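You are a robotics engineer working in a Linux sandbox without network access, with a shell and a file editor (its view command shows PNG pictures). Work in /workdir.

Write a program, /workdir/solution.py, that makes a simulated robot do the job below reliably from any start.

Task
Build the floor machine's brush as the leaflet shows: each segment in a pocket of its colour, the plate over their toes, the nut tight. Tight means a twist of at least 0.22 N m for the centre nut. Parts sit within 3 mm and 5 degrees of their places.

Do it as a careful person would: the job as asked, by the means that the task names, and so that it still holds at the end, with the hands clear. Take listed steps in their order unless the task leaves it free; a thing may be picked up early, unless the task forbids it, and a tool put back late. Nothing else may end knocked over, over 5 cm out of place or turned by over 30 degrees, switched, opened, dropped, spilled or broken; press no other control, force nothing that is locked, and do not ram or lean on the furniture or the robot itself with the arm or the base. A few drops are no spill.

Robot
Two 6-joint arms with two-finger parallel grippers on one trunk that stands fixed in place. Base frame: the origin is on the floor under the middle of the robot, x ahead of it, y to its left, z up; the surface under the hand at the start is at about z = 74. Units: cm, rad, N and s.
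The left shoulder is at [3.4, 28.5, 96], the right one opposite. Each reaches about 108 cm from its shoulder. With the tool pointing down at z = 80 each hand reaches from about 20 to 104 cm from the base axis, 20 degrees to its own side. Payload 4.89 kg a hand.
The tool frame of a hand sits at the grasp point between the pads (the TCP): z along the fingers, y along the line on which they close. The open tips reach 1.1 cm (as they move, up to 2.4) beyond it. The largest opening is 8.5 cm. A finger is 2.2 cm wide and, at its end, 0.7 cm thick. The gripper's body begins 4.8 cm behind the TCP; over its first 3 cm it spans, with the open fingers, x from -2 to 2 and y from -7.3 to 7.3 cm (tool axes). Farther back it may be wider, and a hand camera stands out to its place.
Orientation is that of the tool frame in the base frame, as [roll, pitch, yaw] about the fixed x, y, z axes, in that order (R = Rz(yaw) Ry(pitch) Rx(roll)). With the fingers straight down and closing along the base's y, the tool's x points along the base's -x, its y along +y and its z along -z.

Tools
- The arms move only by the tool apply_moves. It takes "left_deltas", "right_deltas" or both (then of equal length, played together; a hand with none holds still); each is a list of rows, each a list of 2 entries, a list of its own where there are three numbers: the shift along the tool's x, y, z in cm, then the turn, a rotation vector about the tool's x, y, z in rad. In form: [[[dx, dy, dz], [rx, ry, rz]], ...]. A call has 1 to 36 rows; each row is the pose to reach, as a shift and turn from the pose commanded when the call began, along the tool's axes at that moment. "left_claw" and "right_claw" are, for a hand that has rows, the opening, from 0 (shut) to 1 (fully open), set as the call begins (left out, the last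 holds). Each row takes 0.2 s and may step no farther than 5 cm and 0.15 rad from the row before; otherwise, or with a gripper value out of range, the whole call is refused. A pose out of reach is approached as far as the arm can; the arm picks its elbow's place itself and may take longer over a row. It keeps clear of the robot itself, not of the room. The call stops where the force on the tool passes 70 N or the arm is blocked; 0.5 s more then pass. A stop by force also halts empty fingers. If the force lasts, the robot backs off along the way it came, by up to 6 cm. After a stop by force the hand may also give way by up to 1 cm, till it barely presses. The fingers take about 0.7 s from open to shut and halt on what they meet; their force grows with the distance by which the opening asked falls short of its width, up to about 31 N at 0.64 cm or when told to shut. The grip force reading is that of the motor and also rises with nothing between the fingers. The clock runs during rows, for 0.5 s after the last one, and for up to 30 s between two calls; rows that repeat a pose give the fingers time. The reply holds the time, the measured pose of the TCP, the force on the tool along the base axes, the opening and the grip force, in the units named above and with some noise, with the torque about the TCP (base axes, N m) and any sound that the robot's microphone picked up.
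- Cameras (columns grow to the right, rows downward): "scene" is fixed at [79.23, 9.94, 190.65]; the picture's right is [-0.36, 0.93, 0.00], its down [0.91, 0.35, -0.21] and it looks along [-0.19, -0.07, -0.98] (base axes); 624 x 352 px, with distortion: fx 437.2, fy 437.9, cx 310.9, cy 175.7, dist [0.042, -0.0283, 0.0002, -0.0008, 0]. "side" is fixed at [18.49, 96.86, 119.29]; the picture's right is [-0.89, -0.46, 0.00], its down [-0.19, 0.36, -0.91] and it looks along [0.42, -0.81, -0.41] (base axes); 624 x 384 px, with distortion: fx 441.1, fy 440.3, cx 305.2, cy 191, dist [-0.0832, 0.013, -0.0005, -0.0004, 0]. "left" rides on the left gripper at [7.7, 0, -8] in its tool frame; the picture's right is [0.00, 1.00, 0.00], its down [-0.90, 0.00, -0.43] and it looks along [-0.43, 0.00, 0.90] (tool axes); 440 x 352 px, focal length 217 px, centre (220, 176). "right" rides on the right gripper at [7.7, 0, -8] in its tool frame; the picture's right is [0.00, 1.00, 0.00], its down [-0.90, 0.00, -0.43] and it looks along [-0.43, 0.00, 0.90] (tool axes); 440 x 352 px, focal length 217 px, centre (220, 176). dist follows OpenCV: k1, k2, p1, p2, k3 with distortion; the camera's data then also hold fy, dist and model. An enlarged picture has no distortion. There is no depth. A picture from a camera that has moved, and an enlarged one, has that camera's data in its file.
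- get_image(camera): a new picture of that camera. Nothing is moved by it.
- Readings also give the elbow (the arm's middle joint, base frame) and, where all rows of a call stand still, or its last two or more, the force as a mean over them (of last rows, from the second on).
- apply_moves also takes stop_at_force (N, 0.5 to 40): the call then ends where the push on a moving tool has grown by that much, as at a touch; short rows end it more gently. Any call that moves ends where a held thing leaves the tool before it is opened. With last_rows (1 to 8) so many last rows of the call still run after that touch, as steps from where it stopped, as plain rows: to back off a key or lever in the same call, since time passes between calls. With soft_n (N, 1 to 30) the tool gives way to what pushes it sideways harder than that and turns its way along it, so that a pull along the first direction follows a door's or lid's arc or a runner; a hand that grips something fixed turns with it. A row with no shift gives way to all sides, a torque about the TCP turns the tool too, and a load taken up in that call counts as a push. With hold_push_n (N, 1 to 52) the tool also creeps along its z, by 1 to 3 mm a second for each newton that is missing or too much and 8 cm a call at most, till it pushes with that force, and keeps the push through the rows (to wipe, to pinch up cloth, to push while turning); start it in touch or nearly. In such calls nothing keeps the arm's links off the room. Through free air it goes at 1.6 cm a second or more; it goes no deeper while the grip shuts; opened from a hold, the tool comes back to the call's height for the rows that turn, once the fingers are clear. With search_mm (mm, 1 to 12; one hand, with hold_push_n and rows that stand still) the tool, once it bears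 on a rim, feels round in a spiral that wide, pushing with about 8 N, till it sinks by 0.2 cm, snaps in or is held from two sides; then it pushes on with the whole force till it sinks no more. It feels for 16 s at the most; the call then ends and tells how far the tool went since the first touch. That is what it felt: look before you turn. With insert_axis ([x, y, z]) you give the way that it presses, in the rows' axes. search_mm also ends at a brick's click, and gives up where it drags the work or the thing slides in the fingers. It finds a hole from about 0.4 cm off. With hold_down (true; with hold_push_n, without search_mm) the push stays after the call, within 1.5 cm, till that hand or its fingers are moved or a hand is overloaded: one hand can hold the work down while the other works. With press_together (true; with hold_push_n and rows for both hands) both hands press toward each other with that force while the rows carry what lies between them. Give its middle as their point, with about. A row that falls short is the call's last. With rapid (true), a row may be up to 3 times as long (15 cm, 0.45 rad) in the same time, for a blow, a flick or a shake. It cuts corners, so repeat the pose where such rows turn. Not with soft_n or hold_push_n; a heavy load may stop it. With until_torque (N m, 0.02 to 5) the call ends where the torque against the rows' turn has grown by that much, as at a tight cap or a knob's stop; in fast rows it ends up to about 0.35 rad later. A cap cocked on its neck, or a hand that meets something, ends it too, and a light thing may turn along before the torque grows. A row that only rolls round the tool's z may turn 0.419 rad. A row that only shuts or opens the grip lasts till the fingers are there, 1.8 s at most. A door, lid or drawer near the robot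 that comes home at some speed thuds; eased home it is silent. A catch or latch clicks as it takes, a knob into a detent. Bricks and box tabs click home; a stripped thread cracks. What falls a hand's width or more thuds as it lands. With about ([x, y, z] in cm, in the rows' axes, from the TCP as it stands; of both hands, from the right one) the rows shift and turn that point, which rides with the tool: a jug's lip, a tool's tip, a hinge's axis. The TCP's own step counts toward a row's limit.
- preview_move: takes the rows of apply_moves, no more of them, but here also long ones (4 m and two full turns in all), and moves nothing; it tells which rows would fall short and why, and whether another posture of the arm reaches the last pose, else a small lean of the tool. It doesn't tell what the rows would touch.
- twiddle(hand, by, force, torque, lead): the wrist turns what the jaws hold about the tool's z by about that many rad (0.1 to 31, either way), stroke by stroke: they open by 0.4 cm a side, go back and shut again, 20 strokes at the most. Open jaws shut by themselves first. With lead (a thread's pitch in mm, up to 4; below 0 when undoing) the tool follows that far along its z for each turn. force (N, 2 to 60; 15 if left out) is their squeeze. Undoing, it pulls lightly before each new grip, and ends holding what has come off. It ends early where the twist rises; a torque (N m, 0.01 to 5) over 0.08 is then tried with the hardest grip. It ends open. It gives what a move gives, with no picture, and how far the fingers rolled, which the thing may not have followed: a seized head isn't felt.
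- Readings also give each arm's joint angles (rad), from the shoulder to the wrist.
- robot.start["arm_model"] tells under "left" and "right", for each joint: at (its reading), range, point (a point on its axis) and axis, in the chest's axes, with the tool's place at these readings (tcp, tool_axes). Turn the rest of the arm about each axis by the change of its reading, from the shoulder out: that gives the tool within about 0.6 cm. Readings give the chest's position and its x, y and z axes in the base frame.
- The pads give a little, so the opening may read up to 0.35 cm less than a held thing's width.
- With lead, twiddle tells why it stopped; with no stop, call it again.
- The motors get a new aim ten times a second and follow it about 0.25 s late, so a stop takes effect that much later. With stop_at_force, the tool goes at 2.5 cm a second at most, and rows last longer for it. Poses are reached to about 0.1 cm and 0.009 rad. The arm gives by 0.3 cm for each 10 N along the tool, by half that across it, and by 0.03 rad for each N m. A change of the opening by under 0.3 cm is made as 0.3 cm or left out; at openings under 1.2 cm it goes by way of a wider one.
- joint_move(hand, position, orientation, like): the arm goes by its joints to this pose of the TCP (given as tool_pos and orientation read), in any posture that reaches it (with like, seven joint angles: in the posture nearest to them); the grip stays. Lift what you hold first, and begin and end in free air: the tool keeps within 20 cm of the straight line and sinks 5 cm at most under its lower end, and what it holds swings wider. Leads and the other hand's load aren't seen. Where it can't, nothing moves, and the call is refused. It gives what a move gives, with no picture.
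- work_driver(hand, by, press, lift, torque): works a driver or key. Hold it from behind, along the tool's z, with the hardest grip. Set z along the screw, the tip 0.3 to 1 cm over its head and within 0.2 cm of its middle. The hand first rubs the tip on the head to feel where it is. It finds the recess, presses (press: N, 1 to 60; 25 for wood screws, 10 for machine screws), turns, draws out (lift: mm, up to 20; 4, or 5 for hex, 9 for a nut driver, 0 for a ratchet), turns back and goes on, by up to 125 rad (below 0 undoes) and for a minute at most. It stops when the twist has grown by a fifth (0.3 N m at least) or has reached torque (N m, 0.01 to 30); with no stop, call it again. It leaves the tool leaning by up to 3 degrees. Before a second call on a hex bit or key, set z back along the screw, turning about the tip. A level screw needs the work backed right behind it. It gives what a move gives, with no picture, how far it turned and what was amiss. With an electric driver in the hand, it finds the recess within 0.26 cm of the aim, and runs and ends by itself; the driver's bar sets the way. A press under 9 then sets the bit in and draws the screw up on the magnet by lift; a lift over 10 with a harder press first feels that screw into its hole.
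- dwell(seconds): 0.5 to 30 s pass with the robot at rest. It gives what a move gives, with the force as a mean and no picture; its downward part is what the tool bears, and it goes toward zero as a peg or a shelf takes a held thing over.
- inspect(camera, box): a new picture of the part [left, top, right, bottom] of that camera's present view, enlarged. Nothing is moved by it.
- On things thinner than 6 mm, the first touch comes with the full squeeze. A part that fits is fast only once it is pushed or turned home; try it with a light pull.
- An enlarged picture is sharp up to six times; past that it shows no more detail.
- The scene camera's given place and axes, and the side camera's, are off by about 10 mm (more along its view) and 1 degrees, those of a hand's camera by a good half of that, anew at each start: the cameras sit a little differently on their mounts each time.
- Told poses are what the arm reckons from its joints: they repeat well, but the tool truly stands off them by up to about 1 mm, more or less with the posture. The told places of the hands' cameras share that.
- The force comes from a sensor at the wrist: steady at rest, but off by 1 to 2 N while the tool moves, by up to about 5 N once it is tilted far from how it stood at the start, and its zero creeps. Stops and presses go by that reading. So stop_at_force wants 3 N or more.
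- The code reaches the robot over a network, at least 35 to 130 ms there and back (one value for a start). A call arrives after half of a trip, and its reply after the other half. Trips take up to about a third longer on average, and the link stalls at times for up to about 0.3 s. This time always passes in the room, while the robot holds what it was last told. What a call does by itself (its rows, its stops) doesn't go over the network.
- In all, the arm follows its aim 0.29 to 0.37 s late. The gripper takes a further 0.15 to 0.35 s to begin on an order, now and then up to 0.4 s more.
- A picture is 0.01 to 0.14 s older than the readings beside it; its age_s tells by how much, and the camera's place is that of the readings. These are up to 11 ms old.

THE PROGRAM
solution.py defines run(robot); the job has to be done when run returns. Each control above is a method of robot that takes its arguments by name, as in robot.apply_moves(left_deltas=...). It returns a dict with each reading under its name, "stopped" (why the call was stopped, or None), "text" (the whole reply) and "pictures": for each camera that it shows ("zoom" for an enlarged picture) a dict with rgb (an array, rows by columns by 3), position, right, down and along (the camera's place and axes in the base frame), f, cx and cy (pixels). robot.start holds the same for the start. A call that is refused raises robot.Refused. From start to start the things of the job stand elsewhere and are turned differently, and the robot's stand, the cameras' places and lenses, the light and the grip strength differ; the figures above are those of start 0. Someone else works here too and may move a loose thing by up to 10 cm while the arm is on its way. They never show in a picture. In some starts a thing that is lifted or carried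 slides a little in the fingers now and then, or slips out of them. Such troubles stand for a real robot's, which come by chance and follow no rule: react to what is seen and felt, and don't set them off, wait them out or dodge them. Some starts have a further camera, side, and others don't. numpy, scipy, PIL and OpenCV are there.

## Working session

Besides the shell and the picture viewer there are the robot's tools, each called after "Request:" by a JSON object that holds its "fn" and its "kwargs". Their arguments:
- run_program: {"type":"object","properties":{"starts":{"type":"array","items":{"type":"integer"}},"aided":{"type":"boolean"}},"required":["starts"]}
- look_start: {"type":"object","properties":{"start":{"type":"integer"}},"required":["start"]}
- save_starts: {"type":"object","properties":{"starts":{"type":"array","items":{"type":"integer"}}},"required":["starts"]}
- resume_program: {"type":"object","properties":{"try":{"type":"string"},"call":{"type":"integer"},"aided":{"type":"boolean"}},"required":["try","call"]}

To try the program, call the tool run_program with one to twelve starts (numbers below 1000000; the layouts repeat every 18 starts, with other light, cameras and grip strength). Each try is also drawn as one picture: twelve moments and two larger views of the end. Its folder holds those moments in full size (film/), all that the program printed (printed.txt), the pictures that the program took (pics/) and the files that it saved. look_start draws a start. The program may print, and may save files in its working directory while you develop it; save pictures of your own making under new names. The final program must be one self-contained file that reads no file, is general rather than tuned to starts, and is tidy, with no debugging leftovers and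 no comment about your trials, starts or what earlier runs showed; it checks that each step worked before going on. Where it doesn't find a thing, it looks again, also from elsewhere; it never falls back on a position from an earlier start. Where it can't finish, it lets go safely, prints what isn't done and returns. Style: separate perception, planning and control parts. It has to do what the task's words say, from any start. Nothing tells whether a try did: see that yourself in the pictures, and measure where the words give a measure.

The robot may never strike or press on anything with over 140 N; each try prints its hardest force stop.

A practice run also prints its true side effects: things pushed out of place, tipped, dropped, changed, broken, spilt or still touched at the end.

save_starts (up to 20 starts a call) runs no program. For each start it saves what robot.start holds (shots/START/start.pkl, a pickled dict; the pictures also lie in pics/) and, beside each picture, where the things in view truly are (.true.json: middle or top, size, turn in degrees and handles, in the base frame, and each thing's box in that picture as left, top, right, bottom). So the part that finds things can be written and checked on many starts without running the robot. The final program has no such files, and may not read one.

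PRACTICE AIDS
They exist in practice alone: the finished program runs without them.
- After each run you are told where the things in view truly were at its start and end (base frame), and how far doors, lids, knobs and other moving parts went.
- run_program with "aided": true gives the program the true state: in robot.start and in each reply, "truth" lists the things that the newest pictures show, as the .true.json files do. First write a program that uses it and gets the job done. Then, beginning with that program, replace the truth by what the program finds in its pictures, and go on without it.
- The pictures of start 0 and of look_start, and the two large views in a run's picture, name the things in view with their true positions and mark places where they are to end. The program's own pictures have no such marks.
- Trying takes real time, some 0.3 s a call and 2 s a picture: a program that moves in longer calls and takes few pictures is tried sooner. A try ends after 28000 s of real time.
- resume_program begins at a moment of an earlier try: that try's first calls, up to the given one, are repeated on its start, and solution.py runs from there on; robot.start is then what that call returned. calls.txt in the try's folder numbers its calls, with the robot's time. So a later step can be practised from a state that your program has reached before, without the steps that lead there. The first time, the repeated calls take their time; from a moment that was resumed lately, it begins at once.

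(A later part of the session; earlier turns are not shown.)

```bash
cd /workdir && cat src/3_planning.py
```

```text
# ======================================================================================
# Planning
# ======================================================================================

FINGERS_DOWN = make_pose(turn=(math.pi, 0, 0))
PAD_HALF_WIDTH, PAD_THICKNESS = 1.1, 0.7
HELD_WIDTH = {"red": 3.0, "blue": 3.0, "plate": 3.2, "nut": 3.7}
TIP_HEIGHT = {"red": 0.9, "blue": 0.9, "plate": 0.55, "nut": 0.4}
TOUCHES = {"red": (0, SEGMENT_HEIGHT), "blue": (0, SEGMENT_HEIGHT), "plate": (5.2, 0.3), "nut": (0, NUT_HEIGHT)}
LIFT, LONGEST_SLIDE, DRAG = 8.0, 4.2, 3.0
LEAST_ROOM, AMPLE_ROOM = 0.3, 3.0
STEEPEST_LEAN = 1.07
ROW_SHIFT, ROW_TURN = 4.5, 0.13
RELAY_COST = 100.0


class Setback(Exception):
    """A step went wrong; it may be tried anew. `doubt` names a kind of part and a place to look for it."""

    def __init__(self, reason, doubt=None):
        super().__init__(reason)
        self.doubt = doubt


class Unfinished(Exception):
    """The job cannot go on."""


def other_side(side):
    return "left" if side == "right" else "right"


def lean_of(tool):
    """The angle between the fingers and straight down."""
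    return math.acos(np.clip(-tool[2, 2], -1, 1))


def quarters_off(pose):
    """By how many quarter turns a part in this pose is off upright."""
    return round(1 - pose[2, 2])


class Linkage:
    """An arm's build, read from the robot's model of it."""

    def __init__(self, model, chest):
        points, axes = transform(chest, model["point"]), np.asarray(model["axis"]) @ chest[:3, :3].T
        tool, across = transform(chest, model["tcp"]), axes[1]
        self.base = points[0]
        self.length = sum(np.linalg.norm(np.cross(points[b] - points[a], across)) for a, b in ((1, 3), (3, 4)))
        self.link = abs((points[4] - points[6]) @ axes[5])
        self.hand = abs((tool - points[5]) @ axes[6])
        self.offset = (points[6] - self.base) @ across
        self.roll_limit = model["range"][6][1]

    def posture(self, pose):
        """The azimuth of the arm's plane, the wrist's roll, and the place of the link behind the wrist."""
        wrist = pose[:3, 3] - self.hand * pose[:3, 2]
        out = wrist - self.base
        azimuth = math.atan2(out[1], out[0]) - math.asin(self.offset / max(math.hypot(*out[:2]), 20.0))
        link = unit(np.cross(pose[:3, 2], (-math.sin(azimuth), math.cos(azimuth), 0)))
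        return azimuth, math.atan2(-link @ pose[:3, 1], -link @ pose[:3, 0]), wrist - self.link * link

    def spare(self, pose):
        """How far the pose lies within the arm's reach and its wrist's range, roughly in cm."""
        _, roll, knuckle = self.posture(pose)
        span = math.sqrt(max(np.sum((knuckle - self.base) ** 2) - self.offset ** 2, 0))
        return min(1.5 * (self.length - span), span - 15, 12 * (self.roll_limit - 0.04 - abs(roll)))

    def glide(self, start, goal):
        """Poses one row apart from start to goal; the hand turns the way that the wrist's range allows."""
        tilts, headings = [], []
        for pose in (start, goal):
            axis = np.cross(-UP, pose[:3, 2])
            tilts.append(axis / np.sinc(lean_of(pose) / math.pi))
            natural = sum(self.posture(pose)[:2]) + math.pi
            headings.append(natural + wrap(yaw_of(make_pose(turn=-tilts[-1]) @ pose) - natural))
        ends = np.column_stack([(start[:3, 3], goal[:3, 3]), tilts, headings])
        change = ends[1] - ends[0]
        rows = math.ceil(max(np.linalg.norm(change[:3]) / ROW_SHIFT, 1e-6,
                             (np.linalg.norm(change[3:6]) + abs(change[6])) / ROW_TURN))
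        return [make_pose(at[:3], at[3:6]) @ level_pose(0, 0, 0, at[6]) @ FINGERS_DOWN
                for at in np.linspace(*ends, rows + 1)[1:]]


@dataclass
class Grip:
    """A way to hold a part.

    `tool` is the hand's pose in the part's frame as the fingers close, and `held` once the part has
    settled between them.
    """

    kind: str
    tool: np.ndarray
    held: np.ndarray
    width: float
    opening: float
    effort: float
    suits_assembly: bool = False

    def rests(self):
        """The poses over a level spot in which this grip can lay the part down; upright comes first."""
        axis = np.array([1, 0, 0]) if self.kind in COLOURS else self.held[:3, 1]
        corners = np.vstack([shape.corners for shape in shapes_of(self.kind)])
        balls, rests = hand_balls(self.width), []
        for quarters in (0,) if self.kind == "plate" else (0, 1, -1, 2):
            rest = make_pose(turn=axis * quarters * math.pi / 2)
            rest[:3, 3] = -np.r_[transform(rest, middle_of(self.kind))[:2], transform(rest, corners)[:, 2].min()]
            tool = rest @ self.held
            clear = np.all(transform(tool, balls[:, :3])[:, 2] > 1.2 * balls[:, 3])
            if abs(tool[2, 1]) < 0.01 and lean_of(tool) < STEEPEST_LEAN and clear:
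                rests.append(rest)
        return rests


def top_grip(kind, heading, pitch=0.0, roll=0.0):
    """A grip from above on a segment's block, the plate's boss or the nut's rim."""
    width = HELD_WIDTH[kind]

    def tool(roll):
        tips = (TIP_HEIGHT[kind] - 0.65 * (roll != 0 and kind in COLOURS) + PAD_HALF_WIDTH * abs(math.sin(pitch))
                + (width / 2 + PAD_THICKNESS) * abs(math.sin(roll)))
        return (level_pose(middle_of(kind)[0], 0, tips, heading) @ FINGERS_DOWN @ make_pose(turn=(0, pitch, 0))
                @ make_pose(turn=(roll, 0, 0)) @ make_pose((0, 0, -tip_reach(width))))

    return Grip(kind, tool(roll), tool(0.0), width, width + 2 + 4 * abs(roll), 20 * abs(pitch) + 35 * abs(roll),
                roll == 0 and (pitch == 0 or kind in COLOURS))


def top_grips(kind):
    headings = (0, math.pi) if kind in COLOURS else np.arange(16) * math.pi / 8
    leans = itertools.product((0, -0.12, 0.12, -0.24, 0.24, -0.36, 0.36), (0, -0.12, 0.12, -0.22, 0.22))
    grips = [top_grip(kind, heading, *lean) for lean in leans for heading in headings]
    return sorted(grips, key=lambda grip: grip.effort)


def tumble_grips(kind):
    """Grips from every side, for a part that has fallen."""
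    if kind in COLOURS:
        spans = [((1, 0, 0), 7.4, (BLOCK_MIDDLE, 0, 3.2), 0)]
        spans += [(axis, width, middle_of(kind) + (along, 0, 0), 2 + abs(along))
                  for axis, width in (((0, 1, 0), 2.7), ((0, 0, 1), SEGMENT_HEIGHT)) for along in (0, -2.5, 2.5)]
    elif kind == "nut":
        spans = [(axis, HELD_WIDTH[kind], (0, 0, height), 0)
                 for axis in cylinder(1, 0, sides=24)[:12] for height in (0.35, NUT_HEIGHT - 0.35)]
    else:
        return top_grips(kind)
    grips = []
    for (axis, width, pinch, effort), way, (depth, shallow) in itertools.product(spans, (1, -1), ((0.4, 0), (-0.3, 8))):
        closing = way * np.array(axis, float)
        fingers = unit(np.cross(closing, (1, 0, 0) if abs(axis[2]) else UP))
        start = np.eye(4)
        start[:3] = np.column_stack([np.cross(closing, fingers), closing, fingers, pinch])
        for swing in np.radians(np.arange(0, 360, 7.5 if width > 7 else 15)):
            tool = start @ make_pose(turn=(0, swing, 0)) @ make_pose((0, 0, depth - tip_reach(width)))
            if kind in COLOURS or not shallow:
                grips.append(Grip(kind, tool, tool, width, min(width + 1.8, FULL_OPENING), 6 + effort + shallow))
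    return grips


def hand_balls(opening, load=None):
    """Balls (x, y, z, radius) in the tool's frame that cover the hand, its camera and the part in it.

    A segment gets room below it, since it may slide down to its bristles' ends and still be held.
    """
    half, tip = opening / 2, tip_reach(opening)
    finger = [(-0.55, half + 0.35, tip - 0.62, 0.6), (0.55, half + 0.35, tip - 0.62, 0.6),
              (0, half + 0.5, tip - 2.6, 1.0), (0, half + 1.6, tip - 5.5, 1.8), (0, min(half + 1.8, 5.2), -6.3, 2.2)]
    balls = [(x, side * y, z, radius) for x, y, z, radius in finger for side in (-1, 1)]
    balls += [(0, 0, -9, 4.3), (0, 0, -14, 4.5), (0, 0, -19, 5), (0, 0, -25, 6.5)]
    balls += [(7.9, 0, -9.2, 3.3), (5, 0, -12, 2.5)]
    if load is not None:
        if load.is_segment:
            centres, radius = transform(load.pose, list(itertools.product((-3, 0, 3), [0], (1.5, 3.6)))), 1.6
            centres = np.vstack([centres, centres + (0, 0, LONGEST_SLIDE - 0.8)])
        else:
            centres, radius = transform(load.pose, cylinder(4.2 if load.kind == "plate" else 1.1, 0.8, sides=10)), 0.9
        balls += [(*centre, radius) for centre in centres]
    return np.array(balls)


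def gaps_to_part(part, points):
    """Each point's distance from a part, taken as boxes (middle, half sizes) that are rounded in plan."""
    boxes = {"plate": [((0, 0, 0.8), (0, 0, 0.8), PLATE_RADIUS)], "nut": [((0, 0, 0.8), (0, 0, 0.8), 1.9)]}.get(
        part.kind, [((0, 0, 0.8), (4.5, 1.5, 0.8), 0), ((BLOCK_MIDDLE, 0, 3.3), (3.65, 1.3, 1.8), 0)])
    local, gaps = transform(np.linalg.inv(part.pose), points), np.inf
    for middle, half, rounding in boxes:
        x, y, z = np.maximum(np.abs(local - middle) - half, 0).T
        gaps = np.minimum(gaps, np.hypot(np.maximum(np.hypot(x, y) - rounding, 0), z))
    return gaps


@dataclass
class World:
    """What is known of the table and the things on it. `fitted` holds "plate" and "nut" once these are."""

    table: float = NOMINAL_TABLE
    disc: np.ndarray = None
    leaflet: np.ndarray = None
    loose: list = field(default_factory=list)
    filled: set = field(default_factory=set)
    fitted: set = field(default_factory=set)
    places: list = field(default_factory=list)

    def loose_of(self, kind):
        return [part for part in self.loose if part.kind == kind]

    def empty_pockets(self, colour):
        return [pocket for pocket in POCKETS if pocket_colour(pocket) == colour and pocket not in self.filled]

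    def seated(self, pocket):
        return Part(pocket_colour(pocket), self.disc @ seat(pocket))

    def clamping_plate(self):
        return Part("plate", shifted(self.disc, TOE_HEIGHT * UP))

    def wanted(self, kind):
        """How many parts of this kind are still to be fitted."""
        return len(self.empty_pockets(kind)) if kind in COLOURS else int(kind not in self.fitted)

    def lacks(self, kind):
        return len(self.loose_of(kind)) < self.wanted(kind)

    def shapes(self, ignored=None):
        """The placed shapes of the disc and of all known parts, but for one loose part or one pocket's segment."""
        parts = [part for part in self.loose if part is not ignored] + [self.clamping_plate()] * bool(self.fitted)
        disc = placed(disc_shapes(self.filled - {ignored}), self.disc)
        return disc + [shape for part in parts for shape in part.shapes]

    def note(self, part):
        """Takes in a part, unless one is known to lie there."""
        if all(np.linalg.norm(other.middle - part.middle) > 3 for other in self.loose):
            self.loose.append(part)
            self.places.append(part.pose[:2, 3])

    def forget_at(self, part):
        """Forgets what was thought to lie where this part has been found."""
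        self.loose = [other for other in self.loose if np.linalg.norm(other.middle - part.middle) > 2.2]
        self.filled = {pocket for pocket in self.filled if pocket_colour(pocket) != part.kind
                       or np.linalg.norm(self.seated(pocket).middle - part.middle) > 3}

    def home_under(self, part):
        """The pocket, or "plate", if the part seems to lie in that place on the disc. Else None."""
        homes = {pocket: self.seated(pocket) for pocket in self.empty_pockets(part.kind)}
        if part.kind == "plate":
            homes = {"plate": self.clamping_plate()}
        for name, home in homes.items():
            alike = np.abs(np.diag(relative(home.pose, part.pose)))[0 if part.is_segment else 2] > 0.96
            if alike and part.pose[2, 2] > 0.95 and np.linalg.norm((part.middle - home.middle) * (1, 1, 0.6)) < 0.8:
                return name, home.pose
        return None

    def note_surveyed(self, part):
        """Takes in a surveyed part, as standing on the table or as fallen."""
        tilt, slack = {"nut": (0.45, 0.22), "plate": (0.14, 0.3)}.get(part.kind, (0.22, 0.5))
        if part.pose[2, 2] > math.cos(tilt) and abs(part.middle[2] - middle_of(part.kind)[2] - self.table) < slack:
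            x, y = (part.middle - part.pose[:3, 0] * middle_of(part.kind)[0])[:2]
            part = Part(part.kind, level_pose(x, y, self.table, yaw_of(part.pose)), surveyed=True)
        self.loose.append(replace(part, rating=math.inf))

    def gaps_to_floor(self, points):
        """Each point's distance from the table, the disc with its walls, the stud and the fitted plate."""
        gaps = points[:, 2] - self.table
        if self.disc is not None:
            x, y, z = transform(np.linalg.inv(self.disc), points).T
            out = np.hypot(x, y)
            aside = out * np.abs(np.sin(wrap(np.arctan2(y, x), math.pi / 4)))
            tiers = [(out - DISC_RADIUS, 0), (out - STUD_RADIUS, STUD_HEIGHT),
                     (np.maximum(aside - POCKET_HALF_WIDTH, out - DISC_RADIUS), WALL_HEIGHT)]
            if self.fitted:
                tiers += [(out - PLATE_RADIUS, TOE_HEIGHT + 0.3), (out - BOSS_RADIUS, TOE_HEIGHT + PLATE_HEIGHT)]
            for beyond, height in tiers:
                gaps = np.minimum(gaps, np.hypot(np.maximum(beyond, 0), np.maximum(z - height, 0)))
        return gaps

    def gaps_to_leaflet(self, points):
        """Each point's distance from the leaflet and the wall behind it."""
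        if self.leaflet is None:
            return np.full(len(points), np.inf)
        x, y, z = transform(np.linalg.inv(self.leaflet), points).T
        front = (LEAFLET_SLANT * z - LEAFLET_HEIGHT * x) / math.hypot(LEAFLET_SLANT, LEAFLET_HEIGHT)
        profile, side = np.maximum(front, z - LEAFLET_HEIGHT), np.abs(y) - LEAFLET_HALF_WIDTH
        return np.minimum(np.hypot(np.maximum(profile, 0), np.maximum(side, 0)) - 0.7,
                          self.leaflet[0, 3] + LEAFLET_DEPTH - points[:, 0])

    def gaps_to_parts(self, points, ignored=None):
        """Each point's distance from the nearest loose or seated part."""
        parts = self.loose + [self.seated(pocket) for pocket in self.filled]
        near = [part for part in parts
                if part is not ignored and np.linalg.norm(points - part.pose[:3, 3], axis=1).min() < 18]
        return np.min([np.full(len(points), np.inf)] + [gaps_to_part(part, points) for part in near], axis=0)


@dataclass
class Plan:
    """One part's next journey: into a pocket, onto the stud, or, as a relay, to a free spot on the table.

    `rest` is the way in which it is to be laid down there.
    """

    cost: float
    side: str
    part: Part
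    grip: Grip
    rest: np.ndarray
    pocket: int = None
    relay: bool = False

    @property
    def grasp(self):
        return self.part.pose @ self.grip.tool

    @property
    def hover(self):
        return self.grasp @ make_pose((0, 0, -LIFT))

    @property
    def lifted(self):
        return shifted(self.grasp, LIFT * UP) if self.part.fallen else self.hover


class Planner:
    """Chooses arms, grips, viewpoints and routes that are within reach and clear of things."""

    def __init__(self, world, linkages):
        self.world, self.linkages = world, linkages
        self.top_grips = {kind: top_grips(kind) for kind in KINDS}
        self.tumble_grips = functools.cache(tumble_grips)

    def rest_pose(self, side):
        base = self.linkages[side].base
        return level_pose(base[0] + 30, base[1] * 1.25, self.world.table + 34, math.pi) @ FINGERS_DOWN

    def risen(self, side, pose, balls, height):
        """The pose lifted till all the balls are this high over the table, and drawn in if reach demands it."""
        linkage = self.linkages[side]
        lowest = np.min(transform(pose, balls[:, :3])[:, 2] - balls[:, 3])
        goal = shifted(pose, max(self.world.table + height - lowest, 0) * UP)
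        inward = unit(linkage.base - goal[:3, 3]) * (1, 1, 0)
        return next((shifted(goal, back * inward) for back in range(8)
                     if linkage.spare(shifted(goal, back * inward)) > 0), goal)

    def room(self, side, pose, balls, ignored=None, height=-np.inf):
        """The least of the arm's spare reach and the hand's distance from things, up to AMPLE_ROOM."""
        linkage, world = self.linkages[side], self.world
        spare = min(linkage.spare(pose), AMPLE_ROOM)
        if spare < LEAST_ROOM:
            return spare
        points, radii = np.vstack([transform(pose, balls[:, :3]), linkage.posture(pose)[2]]), np.r_[balls[:, 3], 6.5]
        over_floor = np.min(world.gaps_to_floor(points) - 1.15 * radii)
        if over_floor < 0:
            return over_floor
        resting = self.rest_pose(other_side(side))[:3, 3] + 12 * UP
        gaps = [world.gaps_to_leaflet(points), points[:, 2] - world.table - height,
                np.linalg.norm(points - resting, axis=1) - 18]
        return min(spare, np.min(gaps - radii), 0.5 + 2 * np.min(world.gaps_to_parts(points, ignored) - radii))

    def strain(self, side, poses, opening, ignored=None):
        """A cost that grows as the room at these poses shrinks; infinite where there is none."""
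        cost, balls = 0.0, hand_balls(opening)
        for pose in poses:
            room = self.room(side, pose, balls, ignored)
            if room < LEAST_ROOM:
                return math.inf
            cost = max(cost, (AMPLE_ROOM - room) ** 2)
        return cost

    def pick_cost(self, plan):
        cost = self.strain(plan.side, (plan.grasp, plan.hover), plan.grip.opening, plan.part)
        if plan.part.fallen and cost < math.inf:
            on_the_way = [plan.grasp @ make_pose((0, 0, -back)) for back in (2, 4.5)]
            cost = max(cost, self.strain(plan.side, on_the_way, plan.grip.opening, plan.part),
                       self.strain(plan.side, (plan.grasp, plan.lifted), plan.grip.width, plan.part))
        return cost

    def place_cost(self, side, place, grip, ignored=None):
        pose = place @ grip.held
        above = shifted(pose, (self.world.table + LIFT - place[2, 3]) * UP)
        return self.strain(side, (pose, above), min(grip.width + 1.3, FULL_OPENING), ignored)

    def stud_cost(self, side, part):
        above = shifted(self.world.disc, STUD_HEIGHT * UP)
        return min(self.place_cost(side, above, top_grip(part.kind, k * math.pi / 2), part) for k in range(4))

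    def stud_place(self, side, pose, grip, height):
        """The held part's pose on the stud, turned so that the hand has room and need not turn far from `pose`."""
        heading = yaw_of(pose @ np.linalg.inv(grip.held))
        places = {turn: level_pose(*self.world.disc[:2, 3], self.world.disc[2, 3] + height, heading + turn)
                  for turn in np.arange(-7, 9) * math.pi / 8}
        return places[min(places, key=lambda turn: self.place_cost(side, places[turn], grip) + 0.3 * abs(turn))]

    def touch_pose(self, kind, place, sides):
        """One of these arms, and its pose in which the fingers just bear on a part that is in this place."""
        opening, top = TOUCHES[kind]
        options = [(grip.effort + self.place_cost(side, place, grip), side, grip)
                   for side in sides for grip in self.top_grips[kind] if grip.suits_assembly]
        cost, side, grip = min(options, key=lambda option: option[0])
        if cost == math.inf:
            raise Setback("it cannot be reached")
        pose = place @ grip.held @ make_pose((0, 0, tip_reach(grip.width) - tip_reach(opening)))
        return side, shifted(pose, (top - TIP_HEIGHT[kind]) * UP)

    def drag_plan(self, part):
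        """An arm, its pose with shut fingers on top of the part, and the level shift that frees the part most."""
        world, shifts = self.world, cylinder(DRAG, 0, sides=32)
        ends = part.middle + shifts
        shift = shifts[np.argmax(np.minimum(world.gaps_to_parts(ends, part), world.gaps_to_leaflet(ends)))]
        top = (*part.middle[:2], max(shape.corners[:, 2].max() for shape in part.shapes))
        for grip, side in itertools.product(self.top_grips["nut"], self.linkages):
            pose = make_pose(top, turn_of(grip.tool)) @ make_pose((0, 0, -tip_reach(0)))
            if self.strain(side, (pose, shifted(pose, shift), shifted(pose, LIFT * UP)), 0, part) < math.inf:
                return side, pose, shift
        raise Unfinished(f"a {part.kind} part lies where the hands cannot get at it")

    def crossing_cost(self, side, part):
        return 0.05 * abs(part.pose[1, 3] - self.linkages[side].base[1])

    def direct_plan(self, part, pocket):
        """The cheapest way for one hand to take a standing part to its place, or None."""
        best = None
        for side in self.linkages:
            onward = None if part.is_segment else self.stud_cost(side, part)
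            for grip in (grip for grip in self.top_grips[part.kind] if grip.suits_assembly):
                if onward == math.inf or (best and grip.effort > best.cost):
                    break
                plan = Plan(grip.effort + self.crossing_cost(side, part), side, part, grip, grip.rests[0], pocket)
                plan.cost += self.pick_cost(plan)
                if plan.cost < math.inf:
                    plan.cost += self.place_cost(side, self.world.disc @ seat(pocket), grip) if onward is None else onward
                if plan.cost < (best.cost if best else math.inf):
                    best = plan
        return best

    def relay_plan(self, part, pocket):
        """The cheapest way to pick the part up at all, so as to set it down better, upright if it can be. Or None."""
        options = []
        for grip in self.tumble_grips(part.kind) if part.fallen else self.top_grips[part.kind]:
            lean = lean_of(part.pose @ grip.tool)
            for rest in grip.rests if lean < STEEPEST_LEAN else ():
                effort = grip.effort + part.fallen * 8 * (lean ** 2 + lean_of(rest @ grip.held) ** 2)
                options.append((RELAY_COST * (1 + quarters_off(rest)) + effort, grip, rest))
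        best = None
        for (effort, grip, rest), side in itertools.product(sorted(options, key=lambda entry: entry[0]), self.linkages):
            if best and effort > best.cost:
                break
            plan = Plan(effort + self.crossing_cost(side, part), side, part, grip, rest, pocket, relay=True)
            plan.cost += self.pick_cost(plan)
            if plan.cost < (best.cost if best else math.inf):
                best = plan
        return best

    def plan(self, part, pocket):
        return (None if part.fallen else self.direct_plan(part, pocket)) or self.relay_plan(part, pocket)

    def next_plan(self, kind, busy_side):
        """What to do next for this kind of part, or None.

        Fallen parts come first. Else the pockets are shared out at least cost, and the arm at work goes on.
        """
        pockets = self.world.empty_pockets(kind) if kind in COLOURS else [None]
        rescues = (self.relay_plan(part, pockets[0] if part.kind == kind else None)
                   for part in self.world.loose if part.fallen)
        rescue = next(filter(None, rescues), None)
        if rescue:
            return rescue
        parts = sorted(self.world.loose_of(kind), key=lambda part: -part.rating)[:len(pockets)]
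        plans = {(part, pocket): self.plan(part, pocket) for part in parts for pocket in pockets}
        shares = ([plans[pair] for pair in zip(parts, order)] for order in itertools.permutations(pockets))
        share = min(shares, key=lambda share: sum(plan.cost if plan else 9 * RELAY_COST for plan in share))
        return min(filter(None, share), key=lambda plan: (plan.relay, plan.side != busy_side, plan.cost), default=None)

    def onward_cost(self, kind, pose, pocket):
        """What it would cost to take a part on from this pose on the table."""
        part = Part(kind, pose, fallen=quarters_off(pose) > 0)
        if part.is_segment and pocket is None:
            pocket = min(self.world.empty_pockets(kind), default=COLOURS.index(kind))
        plan = self.relay_plan(part, pocket) if part.fallen else self.direct_plan(part, pocket)
        return plan.cost - quarters_off(pose) * RELAY_COST if plan else 2 * RELAY_COST

    def free_spot(self, plan):
        """The pose in which the hand can lay its part on the table so that it can be taken on from there. Or None."""
        world, near = self.world, plan.part.pose
        hull = cv2.convexHull(np.array([*world.places, world.disc[:2, 3]], np.float32))
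        points = np.array([(x, y, world.table + 1) for x in np.arange(*WORK_AREA[:2], 3.0)
                           for y in np.arange(*WORK_AREA[2:], 3.0) if cv2.pointPolygonTest(hull, (x, y), True) > -2])
        gaps = np.min([world.gaps_to_leaflet(points), world.gaps_to_parts(points),
                       np.linalg.norm(points[:, :2] - world.disc[:2, 3], axis=1) - DISC_RADIUS], axis=0)
        costs = 0.15 * np.linalg.norm(points - near[:3, 3], axis=1) + 2 * np.maximum(9 - gaps, 0)
        heading = yaw_of(near) - yaw_of(plan.rest)
        best, best_cost = None, math.inf
        for rank, index in enumerate(index for index in np.argsort(costs) if gaps[index] > 6):
            if costs[index] > best_cost or rank > (24 if best_cost < RELAY_COST else 120):
                break
            for turn in np.arange(-3, 5) * math.pi / 4:
                spot = level_pose(*points[index, :2], world.table, heading + turn) @ plan.rest
                cost = costs[index] + 0.3 * abs(turn) + self.place_cost(plan.side, spot, plan.grip)
                if cost < best_cost:
                    cost += self.onward_cost(plan.part.kind, spot, plan.pocket)
                if cost < best_cost:
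                    best, best_cost = spot, cost
        return best

    def viewpoint(self, side, target, distance, aim, like, balls):
        """A pose much like `like` whose camera has the target at this distance, `aim` off the fingers' direction."""
        lean_axis = unit(np.cross(target - self.linkages[side].base, UP))
        changes = itertools.product((0, 0.12, 0.25, 0.4, 0.55, 0.7), np.arange(-7, 9) * math.pi / 8, (1, 1.15, 1.35))
        best, best_cost = None, math.inf
        for effort, lean, turn, farther in sorted((10 * a + 3 * abs(b) + 12 * (c - 1), a, b, c) for a, b, c in changes):
            if effort > best_cost:
                break
            pose = make_pose(turn=lean * lean_axis) @ level_pose(0, 0, 0, turn) @ like
            sight = CAMERA[:3, 3] + distance * farther * np.array([-math.sin(aim), 0, math.cos(aim)])
            pose[:3, 3] = target - pose[:3, :3] @ sight
            room = self.room(side, pose, balls, height=4)
            if room > 2 * LEAST_ROOM and effort + (AMPLE_ROOM - room) ** 2 < best_cost:
                best, best_cost = pose, effort + (AMPLE_ROOM - room) ** 2
        if best is None:
            raise Setback("no place to look from")
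        return best

    def route(self, side, start, goal, balls):
        """Poses from start to goal: straight if that is clear, else drawn back toward the robot or higher."""
        needed = min(1.2, *(self.room(side, end, balls) - 0.25 for end in (start, goal)))
        farthest = max(start[0, 3], goal[0, 3])
        for rise, back in itertools.product((0, 3, 10), (0, 8, 16, 26, 38)):
            vias = [shifted(end, (min(farthest - back - end[0, 3], 0), 0, rise)) for end in (start, goal)]
            stops = [start, *vias, goal] if rise or back else [start, goal]
            poses = [pose for a, b in zip(stops, stops[1:]) for pose in self.linkages[side].glide(a, b)]
            if all(self.room(side, pose, balls) >= needed for pose in poses):
                return poses
        raise Setback("no clear way there")
```

```bash
cd /workdir && cat src/4_control.py
```

```text
# ======================================================================================
# Control
# ======================================================================================

STILL = [[0.0, 0.0, 0.0], [0.0, 0.0, 0.0]]


class Arm:
    """One arm with its gripper and camera. `load` is the part in the hand, posed in the tool's frame."""

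    def __init__(self, robot, side):
        self.robot, self.side, self.readings = robot, side, dict(robot.start)
        self.mount, self.offset = np.eye(4), np.zeros(3)
        self.load, self.load_width = None, 0.0
        self.tint = table_tint(robot.start["pictures"][side]["rgb"])

    @property
    def pose(self):
        """The tool's pose, in the frame in which its camera measures."""
        turn = Rotation.from_euler("xyz", self.readings[f"{self.side}_orientation"]).as_rotvec()
        return make_pose(self.offset + self.readings[f"{self.side}_tool_pos"], turn)

    @property
    def width(self):
        return self.readings[f"{self.side}_width"]

    @property
    def balls(self):
        return hand_balls(self.width, self.load)

    def look(self, window=None):
        """A picture from the hand's camera, of the whole view or of a window in it, less the gripper."""
        if window is None:
            shot = self.robot.get_image(camera=self.side)["pictures"][self.side]
        else:
            shot = self.robot.inspect(camera=self.side, box=window)["pictures"]["zoom"]
        picture = Picture(shot, self.tint, self.mount)
        self.offset = self.offset + 0.5 * np.clip(picture.tool[:3, 3] - self.pose[:3, 3], -0.15, 0.15)
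        return picture.without(placed(hand_shapes(self.width), picture.tool), 0.1)

    def send(self, rows, **options):
        """Plays rows; returns why they were stopped, or None."""
        reply = self.robot.apply_moves(**{f"{self.side}_deltas": rows}, **options)
        self.readings.update(reply)
        if self.load is not None:
            self.check_hold()
        return reply["stopped"]

    def check_hold(self):
        """The fingers close further when a segment slides off its block, and right up when a part is gone."""
        closed_by, self.load_width = self.load_width - self.width, self.width
        if self.width < 1.0:
            kind, self.load = self.load.kind, None
            raise Setback("it slipped out of the fingers", (kind, self.pose[:3, 3]))
        if closed_by > (0.2 if self.load.is_segment else 0.6):
            raise Setback("it has slid in the fingers")

    def play(self, poses, **options):
        start = self.pose
        steps = [relative(start, pose) for pose in poses]
        return self.send([[step[:3, 3].tolist(), turn_of(step).tolist()] for step in steps], **options)

    def claw(self, opening):
        return {} if opening is None else {f"{self.side}_claw": min(opening / FULL_OPENING, 1.0)}

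    def follow(self, poses, opening=None):
        """Moves through free air and comes to rest at the last pose."""
        while poses:
            count = 34 if all(angle_between(self.pose, pose) < 2.4 for pose in poses[:34]) else 18
            batch, poses = poses[:count], poses[count:]
            stopped = self.play(batch + batch[-1:] * 2, **self.claw(opening))
            if stopped or np.linalg.norm(self.pose[:3, 3] - batch[-1][:3, 3]) > 1.0:
                raise Setback(f"the {self.side} arm did not get there ({stopped})")

    def line(self, goal, stride):
        start = self.pose
        step = relative(start, goal)
        rows = math.ceil(np.clip(max(np.linalg.norm(step[:3, 3]) / stride, angle_between(start, goal) / 0.1), 1, 34))
        return [start @ make_pose(share * step[:3, 3], share * turn_of(step)) for share in np.arange(1, rows + 1) / rows]

    def shift_to(self, goal, stride=2.5, opening=None):
        self.follow(self.line(goal, stride), opening)

    def feel_to(self, goal, force, stride):
        """Goes toward the goal till it meets this force; returns whether it did."""
        return bool(self.play(self.line(goal, stride), stop_at_force=force))

    def lower(self, goal, force, slow_from=1.5):
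        """Goes down to the goal and a little past it, slowly at the end; returns whether it met this force."""
        return (self.feel_to(shifted(goal, slow_from * UP), max(force, 6), 0.4)
                or self.feel_to(shifted(goal, -0.8 * UP), force, 0.15))

    def feel_for_hole(self, force, radius_mm):
        """Presses straight down and feels round in a spiral till the part sinks in."""
        down = (self.pose[:3, :3].T @ -UP).tolist()
        self.send([STILL] * 20, hold_push_n=force, search_mm=radius_mm, insert_axis=down)

    def drag(self, shift, force):
        """Moves by a level shift, bearing down with this force."""
        self.play(self.line(shifted(self.pose, shift), 0.2), hold_push_n=force)

    def set_fingers(self, opening):
        self.send([STILL] * 5, **self.claw(opening))

    def take(self, grip):
        """Shuts the fingers; returns whether they hold something as wide as the grip expects."""
        self.set_fingers(0)
        if abs(self.width - grip.width) > (0.45 if grip.suits_assembly else 0.7):
            return False
        self.load, self.load_width = Part(grip.kind, np.linalg.inv(grip.held)), self.width
        return True

    def release(self):
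        self.load = None
        self.set_fingers(self.width + 1.3)

    def twist(self, by, torque):
        """Screws the nut by that angle; returns how far the fingers rolled and whether the torque was met."""
        self.load = None
        reply = self.robot.twiddle(hand=self.side, by=by, force=15, torque=torque,
                                   lead=math.copysign(THREAD_PITCH_MM, by))
        self.readings.update(reply)
        return abs(reply.get("fingers rolled", 0.0)), "torque" in (reply["stopped"] or "")
```

```bash
cd /workdir && cat src/5_job.py
```

```text
# ======================================================================================
# The job
# ======================================================================================

ROUNDS_PER_PART = 24
TIGHT_TORQUE = 0.32
STUD_SLACK = 0.25
SEGMENT_WINDOW, FINGERS_WINDOW, NUT_WINDOW = [110, 22, 330, 198], [165, 176, 275, 264], [140, 70, 300, 198]


class Job:
    """The steps of the job. `doubts` lists kinds of parts and places where they may lie amiss."""

    def __init__(self, robot):
        chest = np.eye(4)
        chest[:3, :3], chest[:3, 3] = np.transpose(robot.start["chest axes"]), robot.start["chest position"]
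        self.world = World()
        self.arms = {side: Arm(robot, side) for side in ("left", "right")}
        self.planner = Planner(self.world, {side: Linkage(robot.start["arm_model"][side], chest) for side in self.arms})
        self.busy_side, self.plan, self.doubts = "left", None, []

    def build(self):
        """Works through the parts in the leaflet's order, trying anew after each setback."""
        self.get_bearings()
        fewest, rounds = math.inf, 0
        while wanted := [kind for kind in KINDS for _ in range(self.world.wanted(kind))]:
            fewest, rounds = min(fewest, len(wanted)), 1 if len(wanted) < fewest else rounds + 1
            if rounds > ROUNDS_PER_PART:
                raise Unfinished(f"a {wanted[0]} part would not go to its place")
            try:
                self.advance(wanted[0])
            except Setback as setback:
                print(f"Setback with a {wanted[0]} part: {setback}")
                self.doubts += filter(None, [setback.doubt])

    def advance(self, kind):
        """Makes one journey with a part: to its place, or to a better spot on the table."""
        self.free_hands()
        while self.doubts:
            self.scan(*self.doubts.pop(), doubtful=True)
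        self.search(kind)
        if self.world.filled and not self.world.fitted:
            self.check_segments()
        if not self.world.wanted(kind):
            return
        self.plan = self.planner.next_plan(kind, self.busy_side)
        if self.plan is None:
            self.drag_free(kind)
            return
        arm = self.engage(self.plan.side)
        self.sight_part(arm)
        self.pick_up(arm)
        if self.plan.relay:
            self.set_down(arm)
        else:
            {"plate": self.fit_plate, "nut": self.fit_nut}.get(kind, self.fit_segment)(arm)

    def left_to_do(self):
        empty = len(POCKETS) - len(self.world.filled)
        return ([f"{empty} of the segments are not in their pockets"] * (empty > 0)
                + ["the plate is not on"] * self.world.wanted("plate")
                + ["the nut is not tight"] * self.world.wanted("nut"))

    def finish(self):
        """Sets down what is still held and draws both hands clear."""
        for arm in sorted(self.arms.values(), key=lambda arm: arm.side != self.busy_side):
            for step in (self.set_down, self.let_go, self.rest):
                try:
                    if arm.load is not None or step == self.rest:
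                        step(arm)
                except (Setback, Unfinished, arm.robot.Refused) as trouble:
                    print(f"While clearing the {arm.side} hand: {trouble}")

    # ---- Moving about ----

    def go(self, arm, goal, opening=None):
        arm.follow(self.planner.route(arm.side, arm.pose, goal, arm.balls), opening)

    def go_over(self, arm, goal):
        """Carries the hand's load to a safe height above this pose of the hand."""
        self.go(arm, self.planner.risen(arm.side, goal, arm.balls, LIFT))

    def rise(self, arm, height=LIFT):
        """Lifts the hand and its load straight up till they are this high over the table."""
        goal = self.planner.risen(arm.side, arm.pose, arm.balls, height)
        if goal[2, 3] - arm.pose[2, 3] > 1:
            arm.shift_to(goal)

    def rest(self, arm):
        goal = self.planner.rest_pose(arm.side)
        if spacing(arm.pose, goal) > 2:
            self.rise(arm)
            self.go(arm, goal)

    def engage(self, side):
        """Sends the other arm to its rest and returns this one."""
        self.rest(self.arms[other_side(side)])
        self.busy_side = side
        return self.arms[side]

    def touch(self, arm, contact, opening):
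        """Comes down from above, with the fingers at this opening, till they bear on something near this pose."""
        self.rise(arm)
        self.go(arm, self.planner.risen(arm.side, contact, arm.balls, LIFT + 2), opening)
        arm.set_fingers(opening)
        arm.lower(contact, 4)

    def view(self, arm, target, distance, aim, like=None):
        like = level_pose(0, 0, 0, yaw_of(arm.pose)) @ FINGERS_DOWN if like is None else like
        self.go(arm, self.planner.viewpoint(arm.side, np.asarray(target, float), distance, aim, like, arm.balls))

    def view_from(self, arm, target, distance, turn, pitch):
        """Brings the camera to bear on the target, turned and pitched so far from the arm's easiest posture."""
        easiest = self.planner.linkages[arm.side].posture(make_pose(target) @ FINGERS_DOWN)[0] + math.pi
        like = level_pose(0, 0, 0, easiest + turn) @ FINGERS_DOWN @ make_pose(turn=(0, pitch, 0))
        self.view(arm, target, distance, 0.25, like)

    # ---- Finding out where things are ----

    def get_bearings(self):
        """Finds the disc and the leaflet, calibrates both hand cameras on the disc, and lists the parts."""
        world, pictures = self.world, []
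        for x, y, lean in ((42, 28, 0.0), (50, 33, 0.35), (42, 16, 0.15), (58, 24, 0.2)):
            for arm, sign in zip(self.arms.values(), (1, -1)):
                lookout = level_pose(x, sign * y, world.table + 38, math.pi) @ FINGERS_DOWN
                self.go(arm, lookout @ make_pose(turn=(0, -lean, 0)), FULL_OPENING)
                pictures.append((arm, arm.look()))
            if len(pictures) >= 4 and self.spot_disc_and_leaflet([picture for _, picture in pictures]):
                break
        else:
            raise Unfinished("the disc and the leaflet were not both found")
        faces = [self.calibrate(self.engage(side)) for side in ("right", "left")]
        world.disc[2, 3] = np.mean(faces)
        world.table = world.leaflet[2, 3] = world.disc[2, 3] - DISC_THICKNESS
        for arm, picture in pictures:
            picture.pose = picture.told @ arm.mount
        pictures = [picture for _, picture in pictures]
        world.leaflet = fit_outline(pictures, [LEAFLET_BOARD], world.leaflet, (2, 2, 0, 0, 0, 0.1), 2.0).pose
        self.list_parts(pictures)
        for kind in KINDS:
            self.search(kind)

    def spot_disc_and_leaflet(self, pictures):
        world = self.world
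        world.leaflet = find_leaflet(pictures, world.table)
        guesses = [(picture, find_disc(picture, world.table + DISC_THICKNESS)) for picture in pictures]
        fits = [fit_outline([picture], disc_shapes(), guess, (2, 2, 0, 0, 0, 0.2), 1.5)
                for picture, guess in guesses if guess is not None]
        best = max(fits, key=lambda fit: sum(fit.agreed.values()), default=None)
        world.disc = best.pose if best and best.support("mark") > 0.4 else None
        return world.disc is not None and world.leaflet is not None

    def calibrate(self, arm):
        """Finds how the hand's camera truly sits, from several views of the disc; returns the disc's height."""
        views = ((-1.5, 0.0, (0, 5)), (-0.7, 0.45, (-4, 0)), (0.0, 0.0, (0, -7)), (0.0, 0.1, (0, 7)),
                 (0.7, -0.3, (-3, 0)), (1.5, 0.1, (0, -5)))
        for _ in range(3):
            pictures, discs = [], []
            for turn, pitch, aside in views:
                self.view_from(arm, self.world.disc[:3, 3] + (*aside, 0), 26, turn, pitch)
                picture = arm.look()
                disc = self.rough_disc(picture)
                if disc is not None:
                    self.world.disc = disc
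                    pictures.append(picture)
                    discs.append(disc)
            if len(pictures) >= 4:
                mount, disc, misfit = calibrate_camera(pictures, discs)
                if misfit < 0.6:
                    arm.mount, self.world.disc = mount, disc
                    return disc[2, 3]
        raise Unfinished(f"the {arm.side} hand's camera could not be calibrated")

    def rough_disc(self, picture):
        """The disc as found in a wide picture, with its pockets numbered as before. Or None."""
        known = self.world.disc
        disc = find_disc(picture, known[2, 3])
        if disc is None:
            return None
        return level_pose(*disc[:3, 3], yaw_of(known) + wrap(yaw_of(disc) - yaw_of(known), math.pi / 2))

    def measure_disc(self, arm, pictures, *signs):
        """Fits the disc to close pictures; returns whether the shapes named bear the fit out."""
        world = self.world
        if arm.load is not None:
            pictures = [picture.without(placed(arm.load.shapes, picture.tool)) for picture in pictures]
        fit = fit_outline(pictures, disc_shapes(world.filled), world.disc, (1, 1, 0, 0, 0, 0.1), 0.7)
        if fit.support(*signs) < 0.6 or fit.sought.get("rim", math.inf) < 40 and "rim" in signs:
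            return False
        world.disc = fit.pose
        return True

    def find_disc_again(self, arm):
        """Looks for the disc from higher up."""
        world = self.world
        self.view(arm, world.disc[:3, 3], 40, 0.1)
        picture = arm.look()
        disc = self.rough_disc(picture)
        if disc is not None:
            fits = [fit_outline([picture], disc_shapes(world.filled), disc @ level_pose(0, 0, 0, quarters * math.pi / 2),
                                (2, 2, 0, 0, 0, 0.2), 1.5) for quarters in (0, 1, -1, 2)]
            world.disc = max(fits, key=lambda fit: round(fit.support("mark", "block"), 1)).pose

    def less_leaflet(self, picture):
        return picture.without(placed([LEAFLET_BULK], self.world.leaflet))

    def standing_parts(self, picture, kind):
        """The parts of this kind that a picture shows standing on the table."""
        world = self.world
        picture = self.less_leaflet(picture).without(placed(disc_shapes(world.filled)[1:], world.disc))
        return [part for part in find_parts(picture, kind, world.table) if spacing(part.pose, world.disc) > DISC_RADIUS]

    def list_parts(self, pictures):
        parts = [part for picture in pictures for kind in KINDS for part in self.standing_parts(picture, kind)]
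        for part in sorted(parts, key=lambda part: (not part.is_segment, -part.rating)):
            self.world.note(part)

    def evidence(self, picture, kind, ignored=None):
        return Evidence(self.less_leaflet(picture), kind, self.world.shapes(ignored))

    def search(self, kind):
        """Looks all over the table and the disc till no part of this kind is missing."""
        world = self.world
        sides = (1, -1) if self.busy_side == "left" else (-1, 1)
        offsets = [(x, side * y) for side in sides for x, y in ((-8, 22), (-5, 45), (18, 45), (18, 25))]
        for x, y in [*offsets, (0, 0), (-20, 0)]:
            if world.lacks(kind):
                self.scan(kind, world.disc[:3, 3] + (x, y, 0))
        between_pockets = transform(level_pose(0, 0, 0, math.pi / 8), cylinder(10, 2, sides=len(POCKETS)))
        for spot in transform(world.disc, [3 * UP, *between_pockets]):
            if world.lacks(kind):
                self.survey(self.engage(self.busy_side), kind, spot, [])

    def scan(self, kind, place, doubtful=False):
        """Looks down on a place and surveys what lies there unaccounted for."""
        world = self.world
        arm = self.engage(self.busy_side if doubtful or abs(place[1]) < 12 else "left" if place[1] > 0 else "right")
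        self.rise(arm, LIFT + 6)
        try:
            self.view_from(arm, (*place[:2], world.table), 34, 0.0, 0.1)
        except Setback:
            return
        picture = arm.look()
        self.measure_disc(arm, [picture], "rim")
        world.loose = [part for part in world.loose if not is_gone(picture, part)]
        for sought in dict.fromkeys((kind, *COLOURS)):
            evidence = self.evidence(picture, sought)
            if sought == "plate" and world.lacks(sought) and evidence.rate(world.clamping_plate()) > 0.4:
                self.take_in(replace(world.clamping_plate(), surveyed=True, fallen=True))
            spots = [part.middle for part in self.standing_parts(picture, sought) if sought not in COLOURS]
            for spot in spots + evidence.spots(world.table, world.disc):
                nearby = doubtful and sought in COLOURS and np.linalg.norm(spot[:2] - place[:2]) < 12
                if nearby or world.lacks(sought):
                    self.survey(arm, sought, spot, [picture])

    def survey(self, arm, kind, spot, pictures):
        """Looks at a spot from several sides and takes in the part that lies there, if one does."""
        if abs(spot[1]) > 25:
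            arm = self.engage("left" if spot[1] > 0 else "right")
        for turn in (-2.4, -1.2, 0.0, 1.2, 2.4) if kind == "nut" else (0.0, -1.9, 1.9):
            try:
                self.view_from(arm, spot, 24, turn, -0.25)
            except Setback:
                continue
            pictures = [*pictures, arm.look(NUT_WINDOW if kind == "nut" else None)]
        if len(pictures) > 1:
            part = locate_part([self.evidence(picture, kind) for picture in pictures], kind, spot, self.world.table)
            if part is not None:
                self.take_in(part)

    def take_in(self, part, sides=None):
        """Notes a part: as fitted if it looks and feels (to one of these arms) to be in its place, else as loose."""
        world = self.world
        world.forget_at(part)
        name, home = world.home_under(part) or (None, None)
        if home is not None and abs(self.feel_top(part.kind, home, sides or self.arms)) < 0.2:
            (world.filled if part.is_segment else world.fitted).add(name)
        else:
            world.note_surveyed(part)

    def feel_top(self, kind, place, sides):
        """Feels for the top of a part that should be in this place; returns by how much it stands too high."""
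        side, contact = self.planner.touch_pose(kind, place, sides)
        arm = self.engage(side)
        self.touch(arm, contact, TOUCHES[kind][0])
        excess = arm.pose[2, 3] - contact[2, 3]
        self.rise(arm, LIFT + 2)
        return excess

    # ---- Taking parts up and setting them down ----

    def lose_track(self, part, reason):
        """Forgets where the part is, and returns a setback that has it sought."""
        self.world.loose.remove(part)
        return Setback(reason, (part.kind, part.middle))

    def sight_part(self, arm):
        """Hovers over the part till it shows where expected, and fits the plan to it as seen there."""
        world = self.world
        for _ in range(4):
            part = self.plan.part
            self.go(arm, self.plan.hover, self.plan.grip.opening)
            picture = arm.look()
            standing = [] if part.fallen else self.standing_parts(picture, part.kind)
            seen = min(standing, key=lambda other: spacing(other.pose, part.pose), default=None)
            if seen is None or spacing(seen.pose, part.pose) > 2.5:
                least = 0.25 if part.is_segment else -0.2
                if part.surveyed and self.evidence(picture, part.kind, part).rate(part) > least:
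                    return
                break
            if not part.is_segment:
                seen.pose = level_pose(*seen.pose[:3, 3], yaw_of(part.pose))
            world.loose[world.loose.index(part)] = seen
            self.plan = replace(self.plan, part=seen)
            if spacing(seen.pose, part.pose) < 1.2 and angle_between(seen.pose, part.pose) < 0.2:
                if self.planner.pick_cost(self.plan) < math.inf:
                    return
            plan = self.planner.plan(seen, self.plan.pocket)
            if plan is None or plan.side != arm.side:
                raise Setback("it lies otherwise than it seemed")
            self.plan = plan
        raise self.lose_track(self.plan.part, "it is not where it was")

    def pick_up(self, arm):
        plan = self.plan
        arm.shift_to(plan.grasp @ make_pose((0, 0, -6)))
        touched = arm.feel_to(plan.grasp, 6, 0.35)
        if touched and plan.part.fallen and np.linalg.norm(arm.pose[:3, 3] - plan.grasp[:3, 3]) < 0.5:
            arm.shift_to(arm.pose @ make_pose((0, 0, -0.4)))
            touched = False
        if touched or not arm.take(plan.grip):
            arm.set_fingers(plan.grip.opening)
            arm.shift_to(plan.hover)
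            raise self.lose_track(plan.part, "the fingers met something" if touched else "the fingers missed it")
        self.world.loose.remove(plan.part)
        arm.shift_to(plan.lifted)
        self.rise(arm)

    def set_down(self, arm):
        """Lays the held part on a free spot of the table."""
        self.rise(arm)
        spot = self.planner.free_spot(self.plan)
        if spot is None:
            raise Unfinished("there is no free spot to set a part down")
        part, goal = Part(arm.load.kind, spot), spot @ self.plan.grip.held
        self.go_over(arm, goal)
        arm.lower(goal, 4)
        arm.release()
        if self.plan.part.fallen:
            self.doubts.append((part.kind, part.middle))
        else:
            self.world.note(part)
        self.rise(arm)

    def drag_free(self, kind):
        """Drags a part that the fingers cannot get round into the open, with their tips on top of it."""
        part = next(iter(self.world.loose_of(kind)), None)
        if part is None:
            raise Unfinished(f"a {kind} part was not found")
        side, contact, shift = self.planner.drag_plan(part)
        arm = self.engage(side)
        self.touch(arm, contact, 0)
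        self.world.loose.remove(part)
        arm.drag(shift, 5)
        self.rise(arm, LIFT + 2)
        self.survey(arm, kind, part.middle + shift, [])

    def let_go(self, arm):
        """Lowers the held part onto whatever is under it and opens the fingers."""
        arm.feel_to(shifted(arm.pose, (self.world.table + 2 - arm.pose[2, 3]) * UP), 4, 0.5)
        arm.release()

    def free_hands(self):
        for arm in self.arms.values():
            if arm.load is not None:
                self.set_down(arm)

    # ---- Fitting parts ----

    def measure_hold(self, arm, picture):
        """Finds where the part sits in the fingers, and makes sure that it has not slid far."""
        planned = picture.tool @ np.linalg.inv(self.plan.grip.held)
        fit = fit_held(picture, arm.load.kind, planned, (0.5, 0.5, 0, 0, 0, 0))
        support = 0.8 if arm.load.is_segment else 0.5
        slack = 0.25 if arm.load.kind == "nut" else 0.4
        if fit.support("block", "toe", "hole", "ring") < support or spacing(fit.pose, planned) > slack:
            raise Setback("it has slid in the fingers")
        arm.load.pose = relative(picture.tool, fit.pose)

    def press_home(self, arm, place, clear, slack):
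        """Lowers the held part into its place from `clear` above.

        If it stops more than `slack` too high, the place is felt for. Returns by how much the hand ends too high.
        """
        goal = place @ np.linalg.inv(arm.load.pose)
        self.go_over(arm, goal)
        arm.lower(goal, 7, clear)
        if slack < arm.pose[2, 3] - goal[2, 3] < clear - 0.2:
            arm.feel_for_hole(9, 3)
            if arm.pose[2, 3] - goal[2, 3] > slack:
                arm.feel_to(shifted(arm.pose, (goal[2, 3] - 0.9 - arm.pose[2, 3]) * UP), 12, 0.15)
        return arm.pose[2, 3] - goal[2, 3]

    def fit_segment(self, arm):
        world, pocket = self.world, self.plan.pocket
        for _ in range(2):
            mark = transform(world.disc, mark_shape(pocket).corners.mean(axis=0))
            self.view(arm, mark, 21.5, 0.05, world.disc @ seat(pocket) @ self.plan.grip.held)
            picture = arm.look(SEGMENT_WINDOW)
            self.measure_hold(arm, picture)
            if not self.measure_disc(arm, [picture], f"mark {pocket}"):
                self.find_disc_again(arm)
            elif -0.4 < self.press_home(arm, world.disc @ seat(pocket) @ make_pose((0.06, 0, 0)), 1.3, 0.15) <= 0.15:
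                arm.release()
                world.filled.add(pocket)
                return
            self.rise(arm)
        raise Setback("it would not go into its pocket")

    def check_segments(self):
        """Looks down on the whole disc and makes sure that each filled pocket holds its segment upright."""
        world, arm = self.world, self.engage(self.busy_side)
        self.rise(arm)
        self.view(arm, world.disc[:3, 3], 34, 0.18)
        picture = arm.look()
        if not self.measure_disc(arm, [picture], "rim"):
            self.find_disc_again(arm)
            picture = arm.look()
        for colour in COLOURS:
            ratings = {pocket: self.evidence(picture, colour, pocket).rate(world.seated(pocket))
                       for pocket in world.filled if pocket_colour(pocket) == colour}
            worst = min(ratings, key=ratings.get, default=None)
            stray = not world.lacks(colour) and self.evidence(picture, colour).area_over(world.disc) > 2
            if ratings and (stray or ratings[worst] < -0.3):
                world.filled.remove(worst)
                raise Setback(f"a {colour} segment is not upright in its pocket", (colour, world.seated(worst).middle))

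    def fit_on_stud(self, arm, height, clear):
        """Puts the held plate or nut over the stud, down to this height above the disc's face.

        Returns by how much the hand ends too high, as it does if the part has slid down in the fingers.
        """
        world = self.world
        for _ in range(3):
            self.measure_hold(arm, arm.look(FINGERS_WINDOW))
            place = self.planner.stud_place(arm.side, arm.pose, self.plan.grip, height)
            self.go_over(arm, place @ self.plan.grip.held)
            if not self.measure_disc(arm, [arm.look()], "rim"):
                self.find_disc_again(arm)
            excess = self.press_home(arm, level_pose(*world.disc[:2, 3], place[2, 3], yaw_of(place)), clear, STUD_SLACK)
            if -0.4 < excess < 1.2:
                return excess
            self.rise(arm)
        raise Setback("it would not go over the stud")

    def fit_plate(self, arm):
        self.fit_on_stud(arm, TOE_HEIGHT, STUD_HEIGHT - TOE_HEIGHT + 0.5)
        arm.release()
        self.take_in(replace(self.world.clamping_plate(), surveyed=True, fallen=True), [arm.side])

    def fit_nut(self, arm):
        """Starts the nut on the stud and screws it tight; backs it off and goes on if it binds too high."""
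        start = STUD_HEIGHT - 0.6
        excess = self.fit_on_stud(arm, start, 1.5)
        top, travel = arm.pose[2, 3] - excess, start - TOE_HEIGHT - PLATE_HEIGHT
        if excess > STUD_SLACK:
            arm.release()
            if arm.feel_to(shifted(arm.pose, -excess * UP), 6, 0.35) or not arm.take(self.plan.grip):
                arm.release()
                raise Setback("it is not on the stud", ("nut", self.world.disc[:3, 3]))
        for _ in range(3):
            tight = self.screw_down(arm, top, travel)
            around, opening = arm.pose, arm.width
            gap = self.feel_top("nut", shifted(self.world.disc, (TOE_HEIGHT + PLATE_HEIGHT) * UP), [arm.side])
            if tight and abs(gap) < 0.25:
                self.world.fitted.add("nut")
                return
            if gap < -0.25:
                raise Setback("it is not on the stud", ("nut", self.world.disc[:3, 3]))
            self.go(arm, self.planner.risen(arm.side, around, arm.balls, LIFT + 2), opening)
            arm.feel_to(around, 6, 0.35)
            arm.twist(-7, 1.0)
            top, travel = arm.pose[2, 3], gap + 0.14
        raise Unfinished("the nut did not come tight")

    def screw_down(self, arm, top, travel):
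        """Turns the nut, following it down from `top`; returns whether it stood firm against the torque."""
        turned = 0.0
        for _ in range(6):
            rolled, met = arm.twist(20, TIGHT_TORQUE)
            if met and rolled < 0.5:
                return True
            turned += rolled
            sunk = min(turned / (2 * math.pi) * THREAD_PITCH_MM / 10, travel)
            arm.shift_to(shifted(arm.pose, (top - sunk - arm.pose[2, 3]) * UP))
        return False


def run(robot):
    job = Job(robot)
    try:
        job.build()
    except (Unfinished, Setback, robot.Refused) as trouble:
        print(f"Stopped: {trouble}")
    finally:
        job.finish()
    missing = job.left_to_do()
    print("Not done: " + "; ".join(missing) if missing else "The brush is built.")
```

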